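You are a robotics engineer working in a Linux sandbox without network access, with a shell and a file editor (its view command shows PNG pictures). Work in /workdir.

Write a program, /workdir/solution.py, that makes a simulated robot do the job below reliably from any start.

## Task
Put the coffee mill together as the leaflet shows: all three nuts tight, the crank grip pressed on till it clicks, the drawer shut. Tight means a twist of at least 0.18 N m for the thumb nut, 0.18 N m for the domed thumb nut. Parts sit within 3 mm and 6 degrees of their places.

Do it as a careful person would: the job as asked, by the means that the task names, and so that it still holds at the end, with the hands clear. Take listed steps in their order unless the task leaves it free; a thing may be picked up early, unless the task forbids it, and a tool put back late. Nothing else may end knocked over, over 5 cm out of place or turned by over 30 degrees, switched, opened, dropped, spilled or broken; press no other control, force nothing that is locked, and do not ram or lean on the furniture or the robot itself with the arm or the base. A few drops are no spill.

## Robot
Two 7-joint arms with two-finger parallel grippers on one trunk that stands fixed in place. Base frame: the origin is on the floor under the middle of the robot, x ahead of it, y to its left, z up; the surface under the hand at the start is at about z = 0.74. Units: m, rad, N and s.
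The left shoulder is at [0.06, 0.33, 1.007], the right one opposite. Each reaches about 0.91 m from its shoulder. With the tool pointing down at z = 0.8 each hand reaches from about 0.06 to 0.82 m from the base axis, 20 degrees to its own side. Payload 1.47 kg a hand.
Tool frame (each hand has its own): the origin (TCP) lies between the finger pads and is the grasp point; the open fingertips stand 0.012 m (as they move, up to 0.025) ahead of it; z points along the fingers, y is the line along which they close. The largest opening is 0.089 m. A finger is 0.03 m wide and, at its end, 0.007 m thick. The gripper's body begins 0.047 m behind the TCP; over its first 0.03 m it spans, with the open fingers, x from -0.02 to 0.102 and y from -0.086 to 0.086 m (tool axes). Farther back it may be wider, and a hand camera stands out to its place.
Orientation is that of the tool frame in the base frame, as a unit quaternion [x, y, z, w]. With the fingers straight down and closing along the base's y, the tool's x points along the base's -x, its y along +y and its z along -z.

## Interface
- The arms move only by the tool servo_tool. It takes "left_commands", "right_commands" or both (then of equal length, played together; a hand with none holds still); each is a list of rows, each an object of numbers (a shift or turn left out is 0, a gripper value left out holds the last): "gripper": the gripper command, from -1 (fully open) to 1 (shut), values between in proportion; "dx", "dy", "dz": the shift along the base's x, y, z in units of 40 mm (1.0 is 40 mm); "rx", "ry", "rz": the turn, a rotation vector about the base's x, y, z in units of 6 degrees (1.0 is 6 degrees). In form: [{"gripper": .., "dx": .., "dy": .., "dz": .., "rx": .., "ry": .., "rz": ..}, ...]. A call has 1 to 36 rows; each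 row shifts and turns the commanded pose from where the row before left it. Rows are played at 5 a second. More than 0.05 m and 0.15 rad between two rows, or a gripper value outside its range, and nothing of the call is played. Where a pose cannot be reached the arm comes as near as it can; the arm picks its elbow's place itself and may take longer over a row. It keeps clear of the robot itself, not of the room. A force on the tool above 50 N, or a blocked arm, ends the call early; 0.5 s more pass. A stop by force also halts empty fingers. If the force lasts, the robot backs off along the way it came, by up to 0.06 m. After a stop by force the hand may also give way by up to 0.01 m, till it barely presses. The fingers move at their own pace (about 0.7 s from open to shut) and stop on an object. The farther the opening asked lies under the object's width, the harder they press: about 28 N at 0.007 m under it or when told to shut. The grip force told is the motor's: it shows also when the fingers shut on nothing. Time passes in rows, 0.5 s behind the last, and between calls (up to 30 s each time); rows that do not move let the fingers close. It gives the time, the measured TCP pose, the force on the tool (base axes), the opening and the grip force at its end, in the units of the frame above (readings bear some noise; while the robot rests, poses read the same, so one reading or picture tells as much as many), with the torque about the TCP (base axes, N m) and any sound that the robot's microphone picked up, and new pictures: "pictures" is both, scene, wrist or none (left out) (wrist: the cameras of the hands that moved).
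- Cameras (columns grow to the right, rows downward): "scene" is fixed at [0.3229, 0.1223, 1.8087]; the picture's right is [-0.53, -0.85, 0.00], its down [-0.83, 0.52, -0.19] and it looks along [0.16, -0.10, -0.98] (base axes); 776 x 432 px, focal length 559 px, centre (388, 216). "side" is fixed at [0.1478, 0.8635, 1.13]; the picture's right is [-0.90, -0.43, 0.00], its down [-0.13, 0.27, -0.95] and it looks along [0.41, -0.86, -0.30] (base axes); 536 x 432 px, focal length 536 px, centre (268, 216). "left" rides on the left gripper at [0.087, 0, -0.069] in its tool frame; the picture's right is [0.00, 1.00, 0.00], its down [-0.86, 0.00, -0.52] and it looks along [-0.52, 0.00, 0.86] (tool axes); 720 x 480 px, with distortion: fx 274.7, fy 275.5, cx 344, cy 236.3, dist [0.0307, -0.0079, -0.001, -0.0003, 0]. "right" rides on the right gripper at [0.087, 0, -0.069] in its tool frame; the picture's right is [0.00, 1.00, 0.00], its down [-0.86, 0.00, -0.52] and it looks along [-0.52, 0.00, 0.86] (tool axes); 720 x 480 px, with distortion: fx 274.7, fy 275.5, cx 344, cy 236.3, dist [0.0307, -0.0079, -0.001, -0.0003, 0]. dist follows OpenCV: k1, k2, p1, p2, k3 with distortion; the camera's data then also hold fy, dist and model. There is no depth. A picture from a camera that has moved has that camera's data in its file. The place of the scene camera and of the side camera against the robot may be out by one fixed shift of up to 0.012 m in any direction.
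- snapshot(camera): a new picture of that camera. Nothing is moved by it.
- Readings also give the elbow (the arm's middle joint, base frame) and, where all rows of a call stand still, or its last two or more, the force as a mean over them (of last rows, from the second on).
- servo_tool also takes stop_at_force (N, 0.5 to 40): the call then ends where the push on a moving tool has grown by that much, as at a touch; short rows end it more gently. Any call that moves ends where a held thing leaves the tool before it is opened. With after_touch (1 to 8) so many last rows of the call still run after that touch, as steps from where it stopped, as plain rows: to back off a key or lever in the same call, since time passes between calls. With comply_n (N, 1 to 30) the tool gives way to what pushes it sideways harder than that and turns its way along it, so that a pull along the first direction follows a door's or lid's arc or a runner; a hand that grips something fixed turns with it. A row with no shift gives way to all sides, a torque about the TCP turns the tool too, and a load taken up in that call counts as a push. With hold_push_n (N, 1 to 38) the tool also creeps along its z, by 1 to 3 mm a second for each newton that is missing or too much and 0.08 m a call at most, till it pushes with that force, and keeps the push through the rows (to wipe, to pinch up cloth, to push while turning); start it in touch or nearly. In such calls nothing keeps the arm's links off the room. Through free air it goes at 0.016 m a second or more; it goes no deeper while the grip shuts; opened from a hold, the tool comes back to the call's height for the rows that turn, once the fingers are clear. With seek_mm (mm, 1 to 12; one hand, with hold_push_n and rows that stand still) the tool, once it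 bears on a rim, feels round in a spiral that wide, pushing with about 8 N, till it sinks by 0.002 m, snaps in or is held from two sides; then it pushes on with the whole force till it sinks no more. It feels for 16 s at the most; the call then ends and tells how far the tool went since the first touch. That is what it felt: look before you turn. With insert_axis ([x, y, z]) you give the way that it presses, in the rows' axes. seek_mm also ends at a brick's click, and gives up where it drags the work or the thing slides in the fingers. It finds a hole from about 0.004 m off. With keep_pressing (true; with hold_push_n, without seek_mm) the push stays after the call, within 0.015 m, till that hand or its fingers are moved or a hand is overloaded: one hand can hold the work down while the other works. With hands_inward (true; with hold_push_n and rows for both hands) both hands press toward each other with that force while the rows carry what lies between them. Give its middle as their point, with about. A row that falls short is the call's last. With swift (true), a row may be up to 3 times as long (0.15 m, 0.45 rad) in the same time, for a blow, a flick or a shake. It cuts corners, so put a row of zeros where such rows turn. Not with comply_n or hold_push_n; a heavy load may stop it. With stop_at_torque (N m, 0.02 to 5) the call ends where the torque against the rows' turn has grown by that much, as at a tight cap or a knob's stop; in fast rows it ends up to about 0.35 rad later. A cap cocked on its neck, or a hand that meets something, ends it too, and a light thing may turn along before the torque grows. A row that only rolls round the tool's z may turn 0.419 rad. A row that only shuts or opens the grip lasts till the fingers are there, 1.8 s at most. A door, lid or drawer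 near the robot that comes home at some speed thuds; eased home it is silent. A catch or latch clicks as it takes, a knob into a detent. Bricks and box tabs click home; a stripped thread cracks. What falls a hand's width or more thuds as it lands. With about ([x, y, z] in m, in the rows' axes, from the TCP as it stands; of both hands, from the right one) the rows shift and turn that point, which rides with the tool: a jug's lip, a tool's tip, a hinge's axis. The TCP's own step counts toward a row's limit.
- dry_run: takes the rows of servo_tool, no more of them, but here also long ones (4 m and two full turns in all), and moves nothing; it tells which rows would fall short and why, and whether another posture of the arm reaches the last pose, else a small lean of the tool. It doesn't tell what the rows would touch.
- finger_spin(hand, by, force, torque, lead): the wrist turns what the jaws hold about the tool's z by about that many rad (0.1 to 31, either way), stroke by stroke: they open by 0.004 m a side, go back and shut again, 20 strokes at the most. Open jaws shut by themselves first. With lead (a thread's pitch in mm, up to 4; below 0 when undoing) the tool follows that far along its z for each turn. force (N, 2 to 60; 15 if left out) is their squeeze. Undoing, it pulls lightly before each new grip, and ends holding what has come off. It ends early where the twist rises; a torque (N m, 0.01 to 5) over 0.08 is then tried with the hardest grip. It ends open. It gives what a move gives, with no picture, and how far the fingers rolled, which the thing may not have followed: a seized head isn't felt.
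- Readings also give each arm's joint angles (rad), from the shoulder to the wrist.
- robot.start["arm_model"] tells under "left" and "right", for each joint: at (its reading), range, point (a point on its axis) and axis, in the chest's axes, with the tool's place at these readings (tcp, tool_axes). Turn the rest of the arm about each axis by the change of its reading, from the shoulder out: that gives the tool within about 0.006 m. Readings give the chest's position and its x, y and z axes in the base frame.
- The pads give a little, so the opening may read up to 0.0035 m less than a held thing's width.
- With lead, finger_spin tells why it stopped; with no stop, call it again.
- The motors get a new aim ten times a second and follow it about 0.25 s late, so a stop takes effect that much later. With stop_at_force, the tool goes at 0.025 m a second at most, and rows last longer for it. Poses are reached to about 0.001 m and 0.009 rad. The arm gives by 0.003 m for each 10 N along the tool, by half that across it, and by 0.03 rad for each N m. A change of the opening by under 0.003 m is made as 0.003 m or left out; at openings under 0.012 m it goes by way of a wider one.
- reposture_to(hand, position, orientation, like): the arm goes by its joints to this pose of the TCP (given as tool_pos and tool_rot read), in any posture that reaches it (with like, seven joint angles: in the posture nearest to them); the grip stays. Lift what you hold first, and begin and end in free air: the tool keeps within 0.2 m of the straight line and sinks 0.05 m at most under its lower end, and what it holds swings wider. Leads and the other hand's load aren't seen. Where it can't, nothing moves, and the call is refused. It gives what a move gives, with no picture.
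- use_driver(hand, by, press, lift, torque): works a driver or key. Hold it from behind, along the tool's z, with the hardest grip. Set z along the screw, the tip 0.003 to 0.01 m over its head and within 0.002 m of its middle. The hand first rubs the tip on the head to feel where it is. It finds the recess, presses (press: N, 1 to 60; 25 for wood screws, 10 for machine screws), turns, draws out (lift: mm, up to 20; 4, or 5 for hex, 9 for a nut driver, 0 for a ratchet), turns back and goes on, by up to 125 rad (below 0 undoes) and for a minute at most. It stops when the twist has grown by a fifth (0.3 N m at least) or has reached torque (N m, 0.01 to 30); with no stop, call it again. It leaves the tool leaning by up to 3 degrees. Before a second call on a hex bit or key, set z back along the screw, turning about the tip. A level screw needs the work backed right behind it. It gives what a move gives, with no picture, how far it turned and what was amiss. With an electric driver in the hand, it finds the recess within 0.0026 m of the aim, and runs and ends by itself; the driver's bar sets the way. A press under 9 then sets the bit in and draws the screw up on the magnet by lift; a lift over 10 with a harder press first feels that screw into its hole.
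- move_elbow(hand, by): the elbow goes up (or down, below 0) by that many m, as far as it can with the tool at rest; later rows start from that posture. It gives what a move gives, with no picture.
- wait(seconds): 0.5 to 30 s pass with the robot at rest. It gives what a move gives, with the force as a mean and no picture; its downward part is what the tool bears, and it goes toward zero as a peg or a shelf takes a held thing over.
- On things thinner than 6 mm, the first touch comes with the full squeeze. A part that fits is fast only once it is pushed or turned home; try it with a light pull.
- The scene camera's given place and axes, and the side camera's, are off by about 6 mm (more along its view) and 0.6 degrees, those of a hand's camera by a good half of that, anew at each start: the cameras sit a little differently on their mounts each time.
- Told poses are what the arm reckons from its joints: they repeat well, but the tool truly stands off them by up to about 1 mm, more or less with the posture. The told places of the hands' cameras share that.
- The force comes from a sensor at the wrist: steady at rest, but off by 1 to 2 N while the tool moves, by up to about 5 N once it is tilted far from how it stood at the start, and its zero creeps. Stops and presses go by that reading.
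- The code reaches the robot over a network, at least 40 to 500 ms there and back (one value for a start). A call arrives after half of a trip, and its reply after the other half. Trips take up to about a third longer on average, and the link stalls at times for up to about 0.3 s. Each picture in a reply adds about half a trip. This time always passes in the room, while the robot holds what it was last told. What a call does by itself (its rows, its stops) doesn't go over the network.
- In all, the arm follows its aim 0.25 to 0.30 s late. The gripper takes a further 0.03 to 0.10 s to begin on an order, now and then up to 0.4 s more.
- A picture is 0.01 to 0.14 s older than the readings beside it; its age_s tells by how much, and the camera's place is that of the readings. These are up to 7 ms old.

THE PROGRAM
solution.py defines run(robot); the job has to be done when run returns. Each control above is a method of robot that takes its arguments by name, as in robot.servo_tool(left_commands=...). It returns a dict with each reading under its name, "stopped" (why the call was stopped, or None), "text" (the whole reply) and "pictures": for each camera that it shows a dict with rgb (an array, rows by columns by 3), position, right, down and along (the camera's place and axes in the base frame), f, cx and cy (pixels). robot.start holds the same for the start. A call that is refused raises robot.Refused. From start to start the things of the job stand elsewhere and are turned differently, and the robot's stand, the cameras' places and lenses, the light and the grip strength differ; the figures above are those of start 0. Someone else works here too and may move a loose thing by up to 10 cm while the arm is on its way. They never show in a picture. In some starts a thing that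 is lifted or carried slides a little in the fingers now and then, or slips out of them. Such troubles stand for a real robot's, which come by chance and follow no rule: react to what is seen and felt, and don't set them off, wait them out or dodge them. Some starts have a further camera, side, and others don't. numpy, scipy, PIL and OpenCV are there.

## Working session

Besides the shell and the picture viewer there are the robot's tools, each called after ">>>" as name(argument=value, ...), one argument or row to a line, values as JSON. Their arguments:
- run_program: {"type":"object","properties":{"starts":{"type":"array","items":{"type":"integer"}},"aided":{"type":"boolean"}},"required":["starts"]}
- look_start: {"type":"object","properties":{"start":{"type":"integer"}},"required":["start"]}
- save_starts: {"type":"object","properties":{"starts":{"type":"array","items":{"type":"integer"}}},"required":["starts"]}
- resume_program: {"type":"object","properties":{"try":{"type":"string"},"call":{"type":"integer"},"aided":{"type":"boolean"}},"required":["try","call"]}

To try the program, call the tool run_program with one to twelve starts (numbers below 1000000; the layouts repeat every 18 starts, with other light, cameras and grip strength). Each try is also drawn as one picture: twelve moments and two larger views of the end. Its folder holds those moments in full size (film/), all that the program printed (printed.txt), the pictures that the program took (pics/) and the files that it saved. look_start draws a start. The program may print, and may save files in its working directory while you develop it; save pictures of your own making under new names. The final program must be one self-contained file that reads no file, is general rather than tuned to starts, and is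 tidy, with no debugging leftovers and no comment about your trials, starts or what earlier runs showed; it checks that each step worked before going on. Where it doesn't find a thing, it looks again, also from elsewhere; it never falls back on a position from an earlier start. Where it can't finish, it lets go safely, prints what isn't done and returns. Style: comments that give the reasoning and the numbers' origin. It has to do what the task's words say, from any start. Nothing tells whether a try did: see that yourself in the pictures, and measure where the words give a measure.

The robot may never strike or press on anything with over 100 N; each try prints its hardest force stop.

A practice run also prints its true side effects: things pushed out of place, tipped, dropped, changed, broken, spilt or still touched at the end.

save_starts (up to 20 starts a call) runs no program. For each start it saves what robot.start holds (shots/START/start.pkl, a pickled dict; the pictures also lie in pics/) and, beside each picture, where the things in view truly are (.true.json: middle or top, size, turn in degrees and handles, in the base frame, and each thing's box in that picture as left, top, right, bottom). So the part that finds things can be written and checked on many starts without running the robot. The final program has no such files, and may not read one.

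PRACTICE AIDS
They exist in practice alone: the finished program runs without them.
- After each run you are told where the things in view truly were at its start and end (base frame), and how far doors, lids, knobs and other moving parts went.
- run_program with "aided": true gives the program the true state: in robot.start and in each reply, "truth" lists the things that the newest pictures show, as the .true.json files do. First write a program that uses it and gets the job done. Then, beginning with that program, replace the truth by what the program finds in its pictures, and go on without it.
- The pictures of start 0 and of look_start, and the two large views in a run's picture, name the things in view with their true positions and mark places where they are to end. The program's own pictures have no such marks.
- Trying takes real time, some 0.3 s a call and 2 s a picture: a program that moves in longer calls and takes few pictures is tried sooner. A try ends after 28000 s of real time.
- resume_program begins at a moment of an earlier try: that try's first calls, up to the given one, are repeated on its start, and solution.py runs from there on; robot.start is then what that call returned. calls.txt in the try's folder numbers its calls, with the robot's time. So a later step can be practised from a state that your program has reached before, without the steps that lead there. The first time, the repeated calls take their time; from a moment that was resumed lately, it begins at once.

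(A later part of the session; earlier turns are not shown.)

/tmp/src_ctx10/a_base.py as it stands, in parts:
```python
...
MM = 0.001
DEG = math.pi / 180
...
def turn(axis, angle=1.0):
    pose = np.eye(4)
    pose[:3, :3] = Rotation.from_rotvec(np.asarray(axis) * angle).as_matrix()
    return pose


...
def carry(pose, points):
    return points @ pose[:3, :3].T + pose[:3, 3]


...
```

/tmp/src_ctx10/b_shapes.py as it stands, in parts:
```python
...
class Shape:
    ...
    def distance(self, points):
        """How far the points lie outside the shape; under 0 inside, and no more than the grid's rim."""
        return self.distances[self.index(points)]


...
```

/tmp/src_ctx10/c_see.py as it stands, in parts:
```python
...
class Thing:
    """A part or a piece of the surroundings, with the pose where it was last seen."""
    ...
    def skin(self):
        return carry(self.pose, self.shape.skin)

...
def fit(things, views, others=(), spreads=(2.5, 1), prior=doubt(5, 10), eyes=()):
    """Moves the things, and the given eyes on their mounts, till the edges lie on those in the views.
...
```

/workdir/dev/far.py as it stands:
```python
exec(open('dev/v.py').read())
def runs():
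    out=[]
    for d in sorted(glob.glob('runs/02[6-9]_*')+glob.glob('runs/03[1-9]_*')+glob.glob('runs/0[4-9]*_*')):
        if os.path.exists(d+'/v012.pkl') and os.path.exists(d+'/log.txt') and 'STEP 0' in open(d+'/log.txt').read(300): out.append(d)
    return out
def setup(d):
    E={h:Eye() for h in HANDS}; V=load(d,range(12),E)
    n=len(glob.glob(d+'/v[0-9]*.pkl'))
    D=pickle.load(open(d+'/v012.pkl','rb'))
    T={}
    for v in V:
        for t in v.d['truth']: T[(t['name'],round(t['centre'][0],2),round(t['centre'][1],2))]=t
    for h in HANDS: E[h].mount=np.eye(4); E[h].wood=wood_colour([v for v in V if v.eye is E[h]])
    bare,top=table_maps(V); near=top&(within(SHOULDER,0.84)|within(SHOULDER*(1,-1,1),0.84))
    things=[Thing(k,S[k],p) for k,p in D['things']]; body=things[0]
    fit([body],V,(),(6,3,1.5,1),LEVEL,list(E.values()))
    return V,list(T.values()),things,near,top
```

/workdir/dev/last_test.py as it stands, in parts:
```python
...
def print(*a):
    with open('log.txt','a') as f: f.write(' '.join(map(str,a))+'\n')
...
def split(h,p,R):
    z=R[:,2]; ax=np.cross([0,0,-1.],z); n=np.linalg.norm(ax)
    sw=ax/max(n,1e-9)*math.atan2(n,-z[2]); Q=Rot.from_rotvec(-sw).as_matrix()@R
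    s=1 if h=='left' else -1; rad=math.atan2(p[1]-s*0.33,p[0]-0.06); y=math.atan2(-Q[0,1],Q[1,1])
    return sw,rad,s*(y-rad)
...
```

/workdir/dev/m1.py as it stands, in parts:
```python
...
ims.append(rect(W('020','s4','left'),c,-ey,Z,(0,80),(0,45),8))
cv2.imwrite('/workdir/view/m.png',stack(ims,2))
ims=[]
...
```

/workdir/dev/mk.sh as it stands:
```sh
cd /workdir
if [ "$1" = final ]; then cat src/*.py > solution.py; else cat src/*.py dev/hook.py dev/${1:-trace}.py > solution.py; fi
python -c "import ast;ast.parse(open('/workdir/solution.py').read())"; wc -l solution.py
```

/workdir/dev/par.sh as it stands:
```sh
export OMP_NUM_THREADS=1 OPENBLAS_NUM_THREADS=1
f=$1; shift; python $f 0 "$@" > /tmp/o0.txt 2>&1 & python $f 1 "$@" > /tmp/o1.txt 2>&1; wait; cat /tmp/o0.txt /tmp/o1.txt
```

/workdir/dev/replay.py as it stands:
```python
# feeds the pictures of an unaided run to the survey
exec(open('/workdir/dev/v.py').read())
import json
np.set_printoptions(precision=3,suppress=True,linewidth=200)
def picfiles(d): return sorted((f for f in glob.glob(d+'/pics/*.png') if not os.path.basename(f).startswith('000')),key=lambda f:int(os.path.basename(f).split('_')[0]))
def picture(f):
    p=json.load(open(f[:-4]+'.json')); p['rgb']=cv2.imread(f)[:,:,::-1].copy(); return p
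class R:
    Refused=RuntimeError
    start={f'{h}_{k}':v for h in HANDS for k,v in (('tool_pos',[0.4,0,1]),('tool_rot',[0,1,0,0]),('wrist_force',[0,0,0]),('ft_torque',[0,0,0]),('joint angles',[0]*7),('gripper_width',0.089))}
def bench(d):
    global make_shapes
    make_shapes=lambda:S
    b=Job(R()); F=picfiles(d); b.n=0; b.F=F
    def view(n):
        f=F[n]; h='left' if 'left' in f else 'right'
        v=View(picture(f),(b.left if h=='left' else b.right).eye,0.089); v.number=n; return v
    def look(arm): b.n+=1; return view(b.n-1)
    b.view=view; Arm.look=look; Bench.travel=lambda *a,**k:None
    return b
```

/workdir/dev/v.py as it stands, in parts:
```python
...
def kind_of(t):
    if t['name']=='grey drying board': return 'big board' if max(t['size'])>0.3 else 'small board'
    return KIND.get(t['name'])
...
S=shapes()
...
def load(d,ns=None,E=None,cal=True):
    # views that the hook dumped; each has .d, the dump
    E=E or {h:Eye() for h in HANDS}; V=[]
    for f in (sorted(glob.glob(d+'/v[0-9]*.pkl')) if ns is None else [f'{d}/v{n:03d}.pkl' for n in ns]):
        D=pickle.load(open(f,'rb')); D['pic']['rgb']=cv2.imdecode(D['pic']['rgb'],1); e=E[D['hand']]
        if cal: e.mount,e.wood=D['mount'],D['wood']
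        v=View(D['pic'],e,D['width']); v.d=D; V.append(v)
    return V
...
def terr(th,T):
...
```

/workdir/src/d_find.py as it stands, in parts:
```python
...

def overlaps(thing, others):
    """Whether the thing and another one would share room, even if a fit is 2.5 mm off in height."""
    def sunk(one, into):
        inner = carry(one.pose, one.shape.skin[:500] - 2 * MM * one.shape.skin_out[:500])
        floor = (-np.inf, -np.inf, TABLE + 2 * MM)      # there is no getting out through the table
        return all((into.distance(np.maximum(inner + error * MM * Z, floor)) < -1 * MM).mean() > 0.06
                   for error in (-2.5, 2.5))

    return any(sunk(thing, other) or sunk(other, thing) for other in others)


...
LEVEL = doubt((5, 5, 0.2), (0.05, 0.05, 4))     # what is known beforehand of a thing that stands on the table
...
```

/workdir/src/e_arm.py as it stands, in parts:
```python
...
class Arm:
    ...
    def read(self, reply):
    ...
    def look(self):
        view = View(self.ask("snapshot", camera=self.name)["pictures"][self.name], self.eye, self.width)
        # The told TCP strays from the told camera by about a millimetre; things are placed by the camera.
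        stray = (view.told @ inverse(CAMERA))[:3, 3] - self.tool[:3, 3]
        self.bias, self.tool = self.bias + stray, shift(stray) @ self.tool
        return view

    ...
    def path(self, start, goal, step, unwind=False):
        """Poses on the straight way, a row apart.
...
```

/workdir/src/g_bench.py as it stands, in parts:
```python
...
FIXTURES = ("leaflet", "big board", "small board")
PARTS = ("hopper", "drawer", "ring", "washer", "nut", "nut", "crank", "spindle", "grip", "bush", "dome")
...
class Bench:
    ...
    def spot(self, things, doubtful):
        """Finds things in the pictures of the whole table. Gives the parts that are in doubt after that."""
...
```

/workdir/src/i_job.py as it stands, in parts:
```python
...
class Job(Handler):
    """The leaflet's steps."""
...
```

```bash
cd /workdir; cat > dev/far3.py <<'EOF'
# the small parts' search over all saved surveys: prints those that are wrong
exec(open('dev/far.py').read())
exec(open('dev/replay.py').read().split('import json')[1].join(['import json','']))
make_shapes=lambda:S
seen=set(); Rs=[d for d in runs()[::-1] if not (d.split('start')[1] in seen or seen.add(d.split('start')[1]))]
for d in Rs[int(sys.argv[1])::2]:
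    V,T,things,near,top=setup(d)
    b=Job(R()); b.views,b.near,b.top=V,near,top; b.mill=things[0]
    b.things=[t for t in things if t.kind in('body','hopper')+FIXTURES]
    fit([b.mill]+[t for t in b.things if 'board' in t.kind],V,b.things,(6,3,1.5,1),LEVEL,list({v.eye for v in V}))
    small=[Thing(k,S[k],b.mill.pose) for k in PARTS[1:]]
    dbt=b.spot(small,[])
    bad=[f"{t.kind}{'?' if t in dbt else '!!'}({e[0]:.0f},{e[1]:.0f})" for t in small for e in [terr(t,T)[1]] if e and (e[0]>8 or abs(e[1])>30)]
    print(d[5:],len(dbt),*bad,flush=True)
EOF
time sh dev/par.sh dev/far3.py
```

```text
Still running in the background as job /tmp/bash_jobs.1000/3e596d24b2ea (pid 20800).
```

```bash
cat /tmp/o0.txt /tmp/o1.txt
```

```text
035_start89 4
035_start81 5
035_start77 3 nut?(5,-65)
035_start73 4
033_start70 5 nut?(4,-68) grip?(9,-62)
033_start66 5 dome?(1,180)
033_start62 5
033_start58 3
031_start52 5 nut?(2,-61) grip?(3,-75)
031_start49 5 crank?(1,178) dome?(1,180)
031_start47 5 dome?(679,148)
031_start43 5
031_start40 4
029_start28 7 crank?(544,148)
035_start86 3 nut?(2,-65)
035_start78 6 bush?(409,-56)
035_start74 2 nut!!(9,0)
Traceback (most recent call last):
  File "/workdir/dev/far3.py", line 7, in <module>
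    V,T,things,near,top=setup(d)
                        ~~~~~^^^
  File "<string>", line 16, in setup
IndexError: list index out of range
```

```bash
cd /workdir; kill -- -$(cat /tmp/bash_jobs.1000/3e596d24b2ea/pid) 2>/dev/null; cat > /tmp/f4.py <<'EOF'
src=open('/workdir/dev/far3.py').read().replace("for d in Rs[int(sys.argv[1])::2]:","""
def overlaps(thing, others):
    def sunk(one, into):
        inner = carry(one.pose, one.shape.skin[:500] - 2 * MM * one.shape.skin_out[:500])
        return all((into.distance(inner + error * MM * Z) < -1 * MM).mean() > 0.06 for error in (-2.5, 2.5))
    return any(sunk(thing, other) or sunk(other, thing) for other in others)
for d in [d for d in Rs if d.split('start')[1] in ('28','47','78','74')][int(sys.argv[1])::2]:""")
exec(src)
EOF
time sh dev/par.sh /tmp/f4.py; for r in 029_start28 031_start47 035_start78 035_start74; do echo $r; sed -n 1,40p runs/$r/log.txt | grep -E "seek|locate|spot" | cut -c1-150 | head -12; done
```

```text
035_start78 6 bush?(409,-56)
031_start47 5 dome?(679,148)
035_start74 2 nut!!(9,0)
029_start28 7 crank?(544,148)
029_start28
[102 285s] TROUBLE in locate the nut can't be found
[200 538s] TROUBLE in locate the nut can't be found
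031_start47
[113 426s] TROUBLE in locate the dome can't be found
[231 883s] TROUBLE in locate the dome can't be found
035_start78
035_start74
[205 351s]     . seek_mm,hold_push_n,insert_axis True [-0.7 -0.2 -8.3] z 853.4 yaw -127 F [ 1.2 -0.2  1.6] Tz -0.09 w 49.7
real	2m53.813s
user	5m36.276s
sys	0m0.547s
```

```bash
cd /workdir; sh dev/mk.sh final; cp solution.py /tmp/final_v2.py
```

```text
2109 solution.py
```

>>> run_program(
  starts=[98,102,103,105,106],
)

```text
start 98: the program ran to its end; ended at 1867 s after 1015 calls; force stops 0; side effects: none; picture: runs/037_start98/film.png
truly, at the start (base frame, m): coffee mill body middle [0.532, 0.112, 0.791], turned 39.0 degrees; burr spindle middle [0.367, -0.004, 0.754], turned -120.0 degrees; ring burr middle [0.589, -0.055, 0.759], turned 70.0 degrees; red hopper middle [0.518, -0.275, 0.772], turned -90.0 degrees; white bush middle [0.421, 0.291, 0.754], turned 174.0 degrees; thrust washer middle [0.487, -0.143, 0.752], turned 130.0 degrees; crank middle [0.43, -0.267, 0.764], turned -90.0 degrees; grounds drawer middle [0.571, 0.43, 0.772], turned -173.0 degrees; thumb nut middle [0.497, 0.279, 0.756], turned 98.0 degrees; thumb nut middle [0.414, 0.355, 0.756], turned -125.0 degrees; domed thumb nut middle [0.402, -0.099, 0.759], turned -172.0 degrees; crank grip middle [0.378, -0.235, 0.757], turned -30.0 degrees; grey drying board middle [0.507, 0.352, 0.744], turned -98.0 degrees; grey drying board middle [0.49, -0.185, 0.748], turned -90.0 degrees
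truly, at the end (base frame, m): coffee mill body middle [0.511, 0.111, 0.791], turned -174.0 degrees; burr spindle middle [0.51, 0.111, 0.864], turned 125.0 degrees; ring burr middle [0.511, 0.112, 0.824], turned -127.0 degrees; red hopper middle [0.511, 0.111, 0.85], turned -174.0 degrees; white bush middle [0.51, 0.111, 0.88], turned 178.0 degrees; thrust washer middle [0.51, 0.111, 0.89], turned -126.0 degrees; crank middle [0.468, 0.106, 0.903], turned -173.0 degrees; grounds drawer middle [0.509, 0.132, 0.777], turned -174.0 degrees; thumb nut middle [0.465, 0.054, 0.839], turned -5.0 degrees; thumb nut middle [0.557, 0.168, 0.839], turned -127.0 degrees; domed thumb nut middle [0.509, 0.111, 0.923], turned -179.0 degrees; crank grip middle [0.425, 0.1, 0.914], turned -3.0 degrees; grey drying board middle [0.507, 0.352, 0.744], turned -98.0 degrees; grey drying board middle [0.49, -0.185, 0.748], turned -90.0 degrees; red napkin middle [0.658, -0.472, 0.761], its own corners [[0.663, -0.452, 0.741], [0.754, -0.496, 0.742], [0.721, -0.39, 0.741], [0.557, -0.434, 0.741]], 33% lying open
Trouble: the bush is no longer where it was
The mill is put together.

start 102: the program ran to its end; ended at 2069 s after 1099 calls; force stops 0; side effects: none; picture: runs/037_start102/film.png
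truly, at the start (base frame, m): coffee mill body middle [0.591, 0.102, 0.791], turned 98.0 degrees; burr spindle middle [0.469, 0.023, 0.754], turned 26.0 degrees; ring burr middle [0.631, -0.026, 0.76], turned -177.0 degrees; red hopper middle [0.596, -0.272, 0.772], turned -88.0 degrees; white bush middle [0.51, 0.418, 0.754], turned 82.0 degrees; thrust washer middle [0.566, -0.103, 0.752], turned 118.0 degrees; crank middle [0.652, -0.12, 0.757], turned -5.0 degrees; grounds drawer middle [0.662, 0.405, 0.772], turned -21.0 degrees; thumb nut middle [0.449, 0.3, 0.752], turned 93.0 degrees; thumb nut middle [0.669, 0.241, 0.748], turned -125.0 degrees; domed thumb nut middle [0.429, -0.211, 0.751], turned 51.0 degrees; crank grip middle [0.424, -0.113, 0.757], turned 120.0 degrees; grey drying board middle [0.564, -0.183, 0.748], turned -88.0 degrees; grey drying board middle [0.567, 0.34, 0.744], turned -94.0 degrees
truly, at the end (base frame, m): coffee mill body middle [0.556, 0.127, 0.791], turned -153.0 degrees; burr spindle middle [0.554, 0.126, 0.864], turned 139.0 degrees; ring burr middle [0.555, 0.126, 0.824], turned 10.0 degrees; red hopper middle [0.555, 0.126, 0.85], turned -153.0 degrees; white bush middle [0.554, 0.126, 0.88], turned 67.0 degrees; thrust washer middle [0.554, 0.126, 0.89], turned 141.0 degrees; crank middle [0.516, 0.106, 0.902], turned -152.0 degrees; grounds drawer middle [0.547, 0.146, 0.777], turned -153.0 degrees; thumb nut middle [0.579, 0.196, 0.839], turned 162.0 degrees; thumb nut middle [0.532, 0.057, 0.839], turned 161.0 degrees; domed thumb nut middle [0.553, 0.125, 0.923], turned 31.0 degrees; crank grip middle [0.478, 0.085, 0.914], turned 86.0 degrees; grey drying board middle [0.568, 0.342, 0.744], turned -94.0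 degrees
Trouble: the drawer doesn't go into its slot
The mill is put together.

start 103: the program ran to its end; ended at 2444 s after 1112 calls; force stops 0; side effects: none; picture: runs/037_start103/film.png
truly, at the start (base frame, m): coffee mill body middle [0.581, 0.172, 0.791], turned 29.0 degrees; burr spindle middle [0.438, 0.016, 0.808], turned 28.0 degrees; ring burr middle [0.509, 0.021, 0.76], turned 132.0 degrees; red hopper middle [0.51, -0.233, 0.772], turned -93.0 degrees; white bush middle [0.449, 0.346, 0.754], turned 39.0 degrees; thrust washer middle [0.572, -0.092, 0.752], turned 45.0 degrees; crank middle [0.383, -0.201, 0.759], turned 22.0 degrees; grounds drawer middle [0.572, 0.443, 0.772], turned -48.0 degrees; thumb nut middle [0.423, 0.396, 0.751], turned -165.0 degrees; thumb nut middle [0.462, 0.478, 0.756], turned -111.0 degrees; domed thumb nut middle [0.416, -0.1, 0.759], turned 160.0 degrees; crank grip middle [0.48, -0.073, 0.765], turned 131.0 degrees; grey drying board middle [0.487, -0.142, 0.748], turned -93.0 degrees
truly, at the end (base frame, m): coffee mill body middle [0.506, 0.176, 0.791], turned -176.0 degrees; burr spindle middle [0.505, 0.176, 0.864], turned 58.0 degrees; ring burr middle [0.505, 0.176, 0.824], turned 154.0 degrees; red hopper middle [0.505, 0.176, 0.85], turned 3.0 degrees; white bush middle [0.505, 0.176, 0.88], turned 58.0 degrees; thrust washer middle [0.505, 0.176, 0.89], turned 86.0 degrees; crank middle [0.462, 0.173, 0.903], turned -175.0 degrees; grounds drawer middle [0.505, 0.197, 0.777], turned -176.0 degrees; thumb nut middle [0.554, 0.231, 0.839], turned -124.0 degrees; thumb nut middle [0.457, 0.121, 0.839], turned 155.0 degrees; domed thumb nut middle [0.504, 0.176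, 0.923], turned 160.0 degrees; crank grip middle [0.419, 0.169, 0.915], turned 140.0 degrees; grey drying board middle [0.53, 0.4, 0.744], turned -98.0 degrees; red napkin middle [0.658, -0.421, 0.761], its own corners [[0.663, -0.402, 0.741], [0.754, -0.445, 0.742], [0.721, -0.34, 0.741], [0.557, -0.384, 0.741]], 33% lying open; grey drying board middle [0.487, -0.142, 0.748], turned -93.0 degrees
Trouble: the hopper doesn't go on
Trouble: the body is no longer where it was
The mill is put together.

start 105: the program ran to its end; ended at 1534 s after 975 calls; force stops 0; side effects: none; picture: runs/037_start105/film.png
truly, at the start (base frame, m): coffee mill body middle [0.678, 0.24, 0.791], turned -91.0 degrees; burr spindle middle [0.585, 0.085, 0.809], turned -90.0 degrees; ring burr middle [0.663, 0.097, 0.76], turned -30.0 degrees; red hopper middle [0.668, -0.125, 0.772], turned -90.0 degrees; white bush middle [0.775, 0.523, 0.754], turned 83.0 degrees; thrust washer middle [0.69, 0.005, 0.752], turned -90.0 degrees; crank middle [0.58, -0.117, 0.764], turned -90.0 degrees; grounds drawer middle [0.641, 0.53, 0.772], turned 112.0 degrees; thumb nut middle [0.739, 0.447, 0.756], turned 124.0 degrees; thumb nut middle [0.695, 0.388, 0.749], turned -6.0 degrees; domed thumb nut middle [0.52, 0.052, 0.751], turned 35.0 degrees; crank grip middle [0.571, -0.015, 0.765], turned 97.0 degrees
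truly, at the end (base frame, m): coffee mill body middle [0.549, 0.23, 0.791], turned -167.0 degrees; burr spindle middle [0.549, 0.23, 0.864], turned -114.0 degrees; ring burr middle [0.548, 0.23, 0.824], turned 21.0 degrees; red hopper middle [0.549, 0.23, 0.85], turned -167.0 degrees; white bush middle [0.549, 0.23, 0.88], turned 54.0 degrees; thrust washer middle [0.549, 0.23, 0.89], turned -77.0 degrees; crank middle [0.508, 0.218, 0.903], turned -164.0 degrees; grounds drawer middle [0.545, 0.251, 0.777], turned -167.0 degrees; thumb nut middle [0.509, 0.167, 0.839], turned 53.0 degrees; thumb nut middle [0.588, 0.292, 0.839], turned 24.0 degrees; domed thumb nut middle [0.548, 0.23, 0.923], turned -23.0 degrees; crank grip middle [0.466, 0.207, 0.915], turned 115.0 degrees
The mill is put together.

start 106: the program ran to its end; ended at 1854 s after 936 calls; force stops 0; side effects: none; picture: runs/037_start106/film.png
truly, at the start (base frame, m): coffee mill body middle [0.685, 0.053, 0.791], turned 110.0 degrees; burr spindle middle [0.546, -0.082, 0.808], turned 13.0 degrees; ring burr middle [0.698, -0.126, 0.757], turned -162.0 degrees; red hopper middle [0.618, -0.325, 0.772], turned -90.0 degrees; white bush middle [0.66, 0.247, 0.754], turned -153.0 degrees; thrust washer middle [0.64, -0.195, 0.752], turned -90.0 degrees; crank middle [0.508, -0.26, 0.757], turned 70.0 degrees; grounds drawer middle [0.691, 0.362, 0.772], turned 24.0 degrees; thumb nut middle [0.546, 0.169, 0.752], turned 6.0 degrees; thumb nut middle [0.563, 0.346, 0.756], turned -153.0 degrees; domed thumb nut middle [0.574, -0.184, 0.759], turned 129.0 degrees; crank grip middle [0.778, -0.195, 0.755], turned -93.0 degrees; grey drying board middle [0.609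, 0.286, 0.744], turned -87.0 degrees
truly, at the end (base frame, m): coffee mill body middle [0.486, 0.048, 0.791], turned -179.0 degrees; burr spindle middle [0.485, 0.048, 0.864], turned -8.0 degrees; ring burr middle [0.485, 0.048, 0.824], turned 6.0 degrees; red hopper middle [0.485, 0.048, 0.85], turned -180.0 degrees; white bush middle [0.485, 0.048, 0.88], turned -140.0 degrees; thrust washer middle [0.484, 0.048, 0.89], turned -108.0 degrees; crank middle [0.441, 0.047, 0.902], turned -179.0 degrees; grounds drawer middle [0.485, 0.069, 0.777], turned -179.0 degrees; thumb nut middle [0.537, 0.1, 0.839], turned 26.0 degrees; thumb nut middle [0.434, -0.005, 0.839], turned 124.0 degrees; domed thumb nut middle [0.483, 0.048, 0.923], turned 121.0 degrees; crank grip middle [0.398, 0.046, 0.914], turned -122.0 degrees; grey drying board middle [0.609, 0.286, 0.744], turned -87.0 degrees; grey drying board middle [0.59, -0.235, 0.748], turned -90.0 degrees
The mill is put together.
```

```bash
cd /workdir; cat > /tmp/lean2.py <<'EOF'
exec(open('dev/far.py').read())
A={}
for d in runs():
    if not os.path.exists(d+'/state12.pkl'): continue
    st={}
    for f in sorted(glob.glob(d+'/v[0-9]*.pkl')):
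        D=pickle.load(open(f,'rb')); T={kind_of(t):t for t in D['truth']}
        if not all(k in T for k in('body','hopper','spindle')) or not 0.849<T['hopper']['centre'][2]<0.852 or D['held']=='hopper': continue
        b=T['body']; B=turn(Z,b['yaw']*DEG)[:2,:2]
        o=[(np.array(T[k]['centre'][:2])-b['centre'][:2])@B*1000 for k in('hopper','spindle')]
        z=lambda k:T[k]['centre'][2] if k in T and D['held']!=k else 0
        nuts=sum(1 for t in D['truth'] if kind_of(t)=='nut' and 0.838<t['centre'][2]<0.841)
        stage='6 pressed' if 0.912<z('grip')<0.9155 else '5 grip on' if 0.9155<z('grip')<0.92 else '4 dome' if 0.92<z('dome')<0.925 else '3 crank' if 0.9<z('crank')<0.905 else f'{nuts} nuts'
        st.setdefault(stage,[]).append([o[0][0],o[1][0],T['spindle']['tilt']])
    print(d[9:],' | '.join(f"{k[0]}: {np.mean(v,0)[0]:.1f} {np.mean(v,0)[1]:.1f} {np.mean(v,0)[2]:.0f}" for k,v in sorted(st.items())))
    for k,v in st.items(): A.setdefault(k,[]).append(np.mean(v,0))
for k in sorted(A): print(k,len(A[k]),np.mean(A[k],0).round(2),np.std(A[k],0).round(2))
EOF
python /tmp/lean2.py
```

```text
start0 0: 0.8 0.0 0 | 1: 1.0 0.0 0 | 2: 1.0 0.0 0 | 3: 1.0 1.0 1 | 4: 1.0 0.0 0 | 6: 1.0 1.0 2
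start1 0: 0.0 1.0 0 | 1: -1.0 0.0 0 | 2: -1.0 0.0 0 | 3: -1.0 -0.2 0 | 4: -1.0 -1.0 0 | 5: -1.0 0.0 1 | 6: -1.0 0.0 1
start18 0: 0.0 -0.8 0 | 1: 0.8 0.0 0 | 2: 1.0 0.0 0 | 3: 1.0 0.8 1 | 4: 1.0 0.0 0 | 5: 1.0 1.1 1 | 6: 1.0 1.0 2
start20 0: -1.1 -1.0 0 | 1: -1.1 -1.1 0 | 2: -0.2 0.0 0 | 3: -0.2 0.0 0 | 4: -0.2 0.0 0 | 5: -0.2 0.0 0
start21 0: -0.0 -0.0 0 | 1: -0.8 -0.8 0 | 2: -1.0 -1.0 0 | 3: -1.0 0.0 0 | 4: -1.0 -1.0 0 | 5: -1.0 0.0 1 | 6: -1.0 0.0 1
start23 0: -0.4 -0.4 0 | 1: -0.3 -0.8 0 | 2: -0.8 -0.8 0 | 3: -0.8 0.0 1 | 4: -0.8 0.0 0 | 5: -0.8 0.0 1 | 6: -0.8 0.0 1
start27 0: -1.0 -1.0 0 | 1: -0.2 -0.0 0 | 2: -0.3 -0.2 0 | 3: -0.3 0.5 1 | 4: -0.3 0.0 0 | 5: -0.3 0.0 0
start32 0: 0.2 -0.8 0 | 1: 0.3 0.0 0 | 2: 0.0 0.0 0 | 3: 0.0 0.8 1 | 4: 0.0 0.0 0 | 5: 0.0 0.9 1 | 6: 0.0 0.9 1
start61 0: -0.0 0.0 0 | 1: 0.0 0.0 0 | 2: 0.0 0.0 0 | 3: 0.0 0.0 1 | 4: 0.0 0.0 0 | 5: 0.0 0.0 1 | 6: 0.0 1.0 1
start62 0: -0.2 0.0 0 | 1: -0.0 0.2 0 | 2: 0.7 1.0 0 | 3: 0.7 1.0 1 | 4: 0.7 1.0 0 | 5: 0.7 1.0 1 | 6: 0.7 1.0 2
start66 0: 0.9 0.5 0 | 1: 0.1 0.0 0 | 2: 0.0 -0.5 0 | 3: 0.0 0.6 0 | 4: 0.0 0.0 0 | 6: 0.0 0.9 1
start69 0: 0.0 -1.0 0 | 1: 0.1 0.1 0 | 2: 0.0 0.0 0 | 3: 0.0 0.3 1 | 4: 0.0 0.0 0 | 5: 0.0 0.0 1 | 6: 0.0 0.9 1
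start70 0: 0.0 0.0 0 | 1: -0.8 -0.7 0 | 2: -0.1 0.0 0 | 3: -0.1 -0.1 1 | 4: -0.1 0.0 0 | 5: -0.1 0.0 1 | 6: -0.1 0.0 1
start72 0: 0.0 0.0 0 | 1: 0.8 0.0 0 | 2: 0.0 0.0 0 | 3: 0.0 -0.0 1 | 4: 0.0 0.0 0 | 5: 0.0 0.0 1 | 6: 0.0 0.0 1
start73 0: 0.6 0.0 0 | 1: 0.0 0.0 0 | 2: 0.9 0.9 0 | 3: 0.9 0.8 0 | 4: -0.1 -0.1 0 | 5: -0.1 0.9 1 | 6: -0.1 0.9 1
start74 0: -0.7 -0.7 0 | 1: 0.0 0.0 0 | 2: 0.0 0.0 0 | 3: 0.0 0.0 1 | 4: 0.0 0.0 0 | 5: 0.0 1.0 1 | 6: 0.0 1.0 1
start77 0: 0.8 0.8 1 | 1: 0.8 0.0 0 | 2: 0.0 0.0 0 | 3: 0.9 1.3 1 | 4: 0.8 0.8 0 | 5: 0.8 0.8 1 | 6: 0.8 1.5 2
start78 0: 0.8 -0.2 0 | 1: 0.2 -0.8 0 | 2: 1.0 1.0 0 | 3: 1.0 1.1 1 | 4: 1.0 1.0 0 | 5: 1.0 1.1 1 | 6: 1.0 1.0 1
start81 0: -0.6 -0.8 0 | 1: 0.8 0.0 0 | 2: 0.8 0.9 0 | 3: 0.8 0.8 1 | 4: -0.1 0.0 1 | 6: -0.1 1.0 2
start86 0: 0.1 0.1 0 | 1: 0.8 0.0 0 | 2: 1.0 1.0 0 | 3: 1.0 0.8 1 | 4: 1.0 1.0 0 | 6: 1.0 1.0 2
start89 0: 0.2 -0.9 0 | 1: 0.1 0.0 0 | 2: 0.0 1.0 0 | 3: 0.0 0.8 0 | 4: 0.0 0.0 0 | 5: 0.0 0.0 1 | 6: 0.0 0.0 1
0 nuts 21 [ 0.02 -0.23  0.06] [0.56 0.57 0.22]
1 nuts 21 [ 0.07 -0.19  0.  ] [0.62 0.38 0.  ]
2 nuts 21 [0.14 0.15 0.  ] [0.62 0.57 0.01]
3 crank 21 [0.18 0.48 0.59] [0.64 0.45 0.38]
4 dome 21 [0.09 0.08 0.05] [0.61 0.51 0.21]
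5 grip on 17 [-0.    0.4   0.89] [0.59 0.48 0.3 ]
6 pressed 19 [0.12 0.69 1.29] [0.63 0.48 0.43]
```

View /workdir/runs/037_start102/film.png

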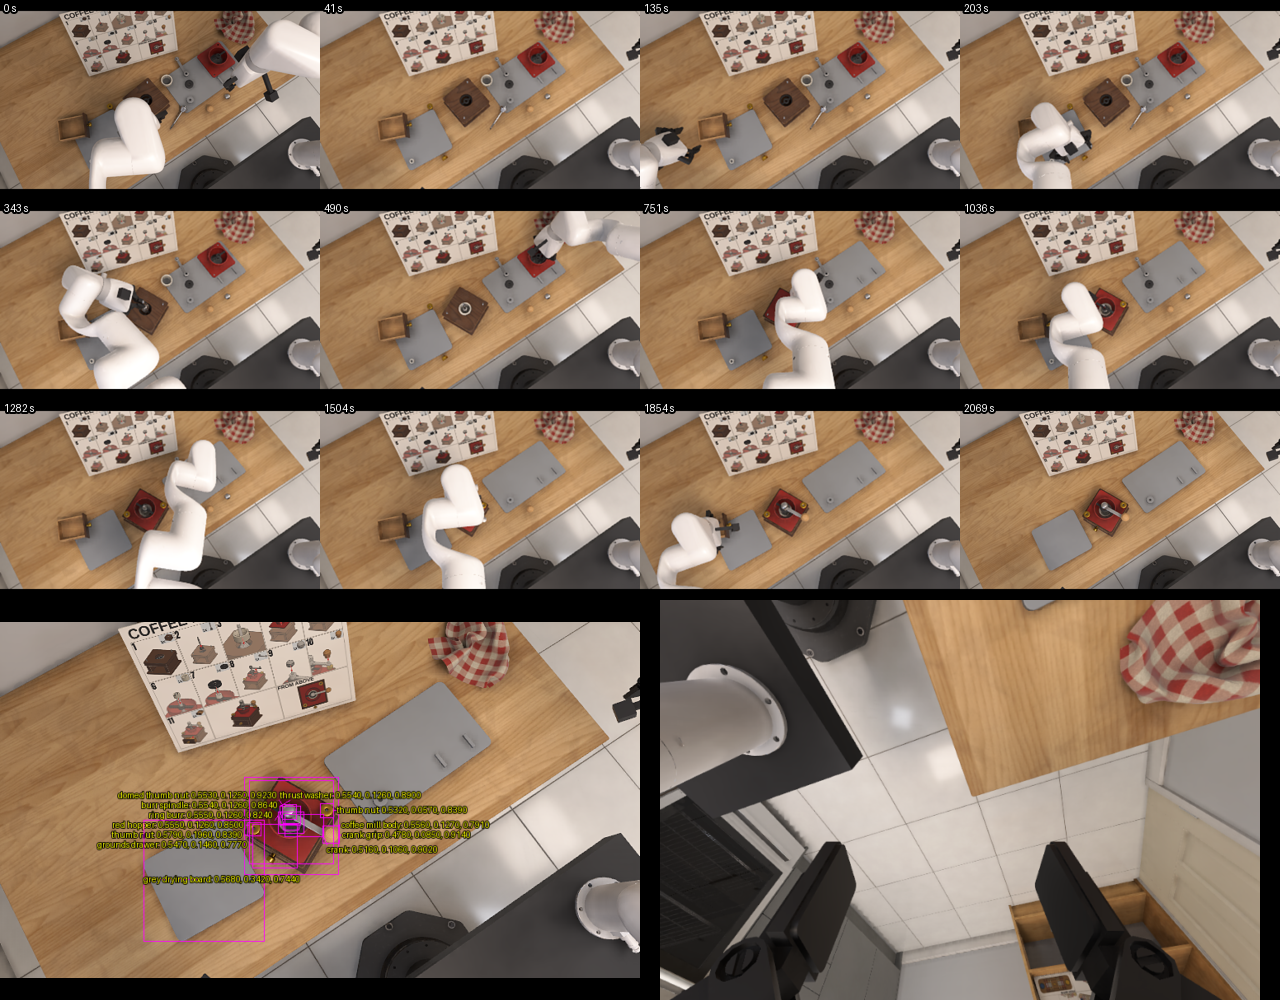

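```bash
cd /workdir; cat > dev/picmont.py <<'EOF'
# python dev/picmont.py RUN first last [step]: a sheet of a run's pictures by their order
import sys,glob,os,cv2,json,numpy as np
d=glob.glob('/workdir/runs/'+sys.argv[1]+'*')[0]
F=sorted((f for f in glob.glob(d+'/pics/*.png') if not os.path.basename(f).startswith('000')),key=lambda f:int(os.path.basename(f).split('_')[0]))
snaps=[l.split() for l in open(d+'/calls.txt') if 'snapshot' in l]
if len(sys.argv)==2:
    print(' '.join(f"{i}{os.path.basename(f).split('_')[1][0]}:{float(s[1]):.0f}" for i,(f,s) in enumerate(zip(F,snaps)))); sys.exit()
ns=[int(a) for a in sys.argv[2].split(',')] if ',' in sys.argv[2] else range(int(sys.argv[2]),int(sys.argv[3]))
ims=[]
for i in ns:
    im=cv2.resize(cv2.imread(F[i])[20:440,60:660],(400,280),interpolation=cv2.INTER_AREA); cv2.putText(im,f"{i} call {snaps[i][0]} {snaps[i][1]}s",(5,18),0,0.55,(0,255,255),2); ims.append(im)
while len(ims)%4: ims.append(ims[0]*0)
cv2.imwrite('/workdir/view/m.png',np.vstack([np.hstack(ims[i:i+4]) for i in range(0,len(ims),4)]))
EOF
python dev/picmont.py 037_start103; echo; python dev/picmont.py 037_start102 | tr ' ' '\n' | tail -32 | tr '\n' ' '
```

```text
0l:14 1l:19 2l:24 3l:28 4l:32 5l:37 6r:53 7r:58 8r:63 9r:67 10r:72 11r:77 12r:111 13r:116 14r:124 15l:140 16l:148 17l:153 18r:178 19r:185 20r:191 21r:200 22r:206 23r:213 24l:232 25l:239 26l:247 27l:254 28l:264 29l:269 30l:288 31l:304 32l:312 33l:320 34l:326 35l:334 36l:349 37l:365 38l:373 39l:394 40l:402 41l:406 42l:414 43l:422 44l:435 45l:459 46l:467 47l:490 48l:498 49r:509 50r:515 51r:523 52r:535 53r:558 54r:567 55r:618 56r:624 57r:680 58r:685 59l:786 60l:792 61l:798 62r:800 63r:813 64l:828 65l:835 66l:841 67r:842 68r:855 69r:870 70r:877 71r:883 72l:906 73l:928 74l:937 75l:963 76l:970 77l:977 78l:984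 79l:992 80l:1003 81l:1030 82l:1038 83l:1058 84l:1066 85l:1249 86l:1257 87l:1266 88l:1273 89l:1282 90l:1292 91l:1312 92l:1320 93l:1338 94l:1347 95l:1569 96l:1578 97l:1583 98l:1591 99l:1599 100l:1609 101l:1631 102l:1635 103l:1659 104l:1666 105l:1674 106l:1680 107l:1686 108l:1697 109l:1715 110l:1720 111l:1748 112l:1756 113r:1769 114r:1776 115r:1783 116l:1803 117l:1828 118l:1833 119l:1853 120l:1861 121r:1872 122r:1878 123r:1885 124l:1902 125l:1928 126l:1931 127l:1953 128l:1961 129l:2152 130l:2159 131r:2174 132r:2179 133r:2187 134l:2205 135l:2229 136l:2232 137l:2245 138l:2252 139l:2286 140l:2293 141l:2301 142l:2306 143l:2314 144l:2328 145l:2355 146l:2420 147l:2425

103r:1445 104r:1450 105r:1457 106l:1476 107l:1499 108l:1504 109l:1518 110l:1526 111r:1696 112r:1706 113r:1712 114r:1718 115r:1724 116l:1744 117l:1765 118l:1768 119l:1782 120l:1790 121l:1815 122l:1822 123l:1828 124l:1833 125l:1838 126l:1855 127l:1879 128r:1959 129r:1966 130r:1972 131l:1976 132l:1988 133l:2053 134l:2057 
```

```bash
cd /workdir; python dev/picmont.py 037_start103 52,53,54,55,56,57,58,62,63,67,68,72,73,74,75,76; cp view/m.png view/m1.png; python dev/picmont.py 037_start102 125,126,127,128,131,132,133,134; awk '$2>555 && $2<790' runs/037_start103/calls.txt | awk '{printf "%s:%s ", $2, substr($4,1,2)}'
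```

```text
558.0:se 558.5:sn 560.1:se 561.3:se 562.5:se 563.7:se 566.9:se 567.3:sn 569.0:se 577.2:se 579.5:se 581.9:se 584.3:se 586.7:se 589.0:se 591.4:se 593.9:se 596.3:se 613.5:se 614.0:dr 616.0:se 618.0:se 618.4:sn 620.1:se 623.3:se 623.8:sn 625.5:se 626.6:se 633.2:se 635.6:se 638.2:se 640.6:se 643.0:se 645.5:se 647.8:se 650.2:se 652.7:se 655.1:se 657.5:se 674.7:se 675.2:dr 677.3:se 679.2:se 679.7:sn 681.3:se 684.3:se 684.8:sn 686.4:se 687.5:se 688.8:se 689.9:se 696.4:se 698.8:se 701.1:se 703.5:se 705.9:se 708.3:se 710.7:se 713.0:se 715.4:se 732.6:se 734.2:se 736.6:se 739.0:se 741.4:se 743.8:se 746.2:se 748.6:se 751.0:se 753.4:se 770.5:se 771.8:se 772.3:dr 774.4:se 781.0:se 781.6:dr 785.3:se 785.8:sn 786.5:dr 
```

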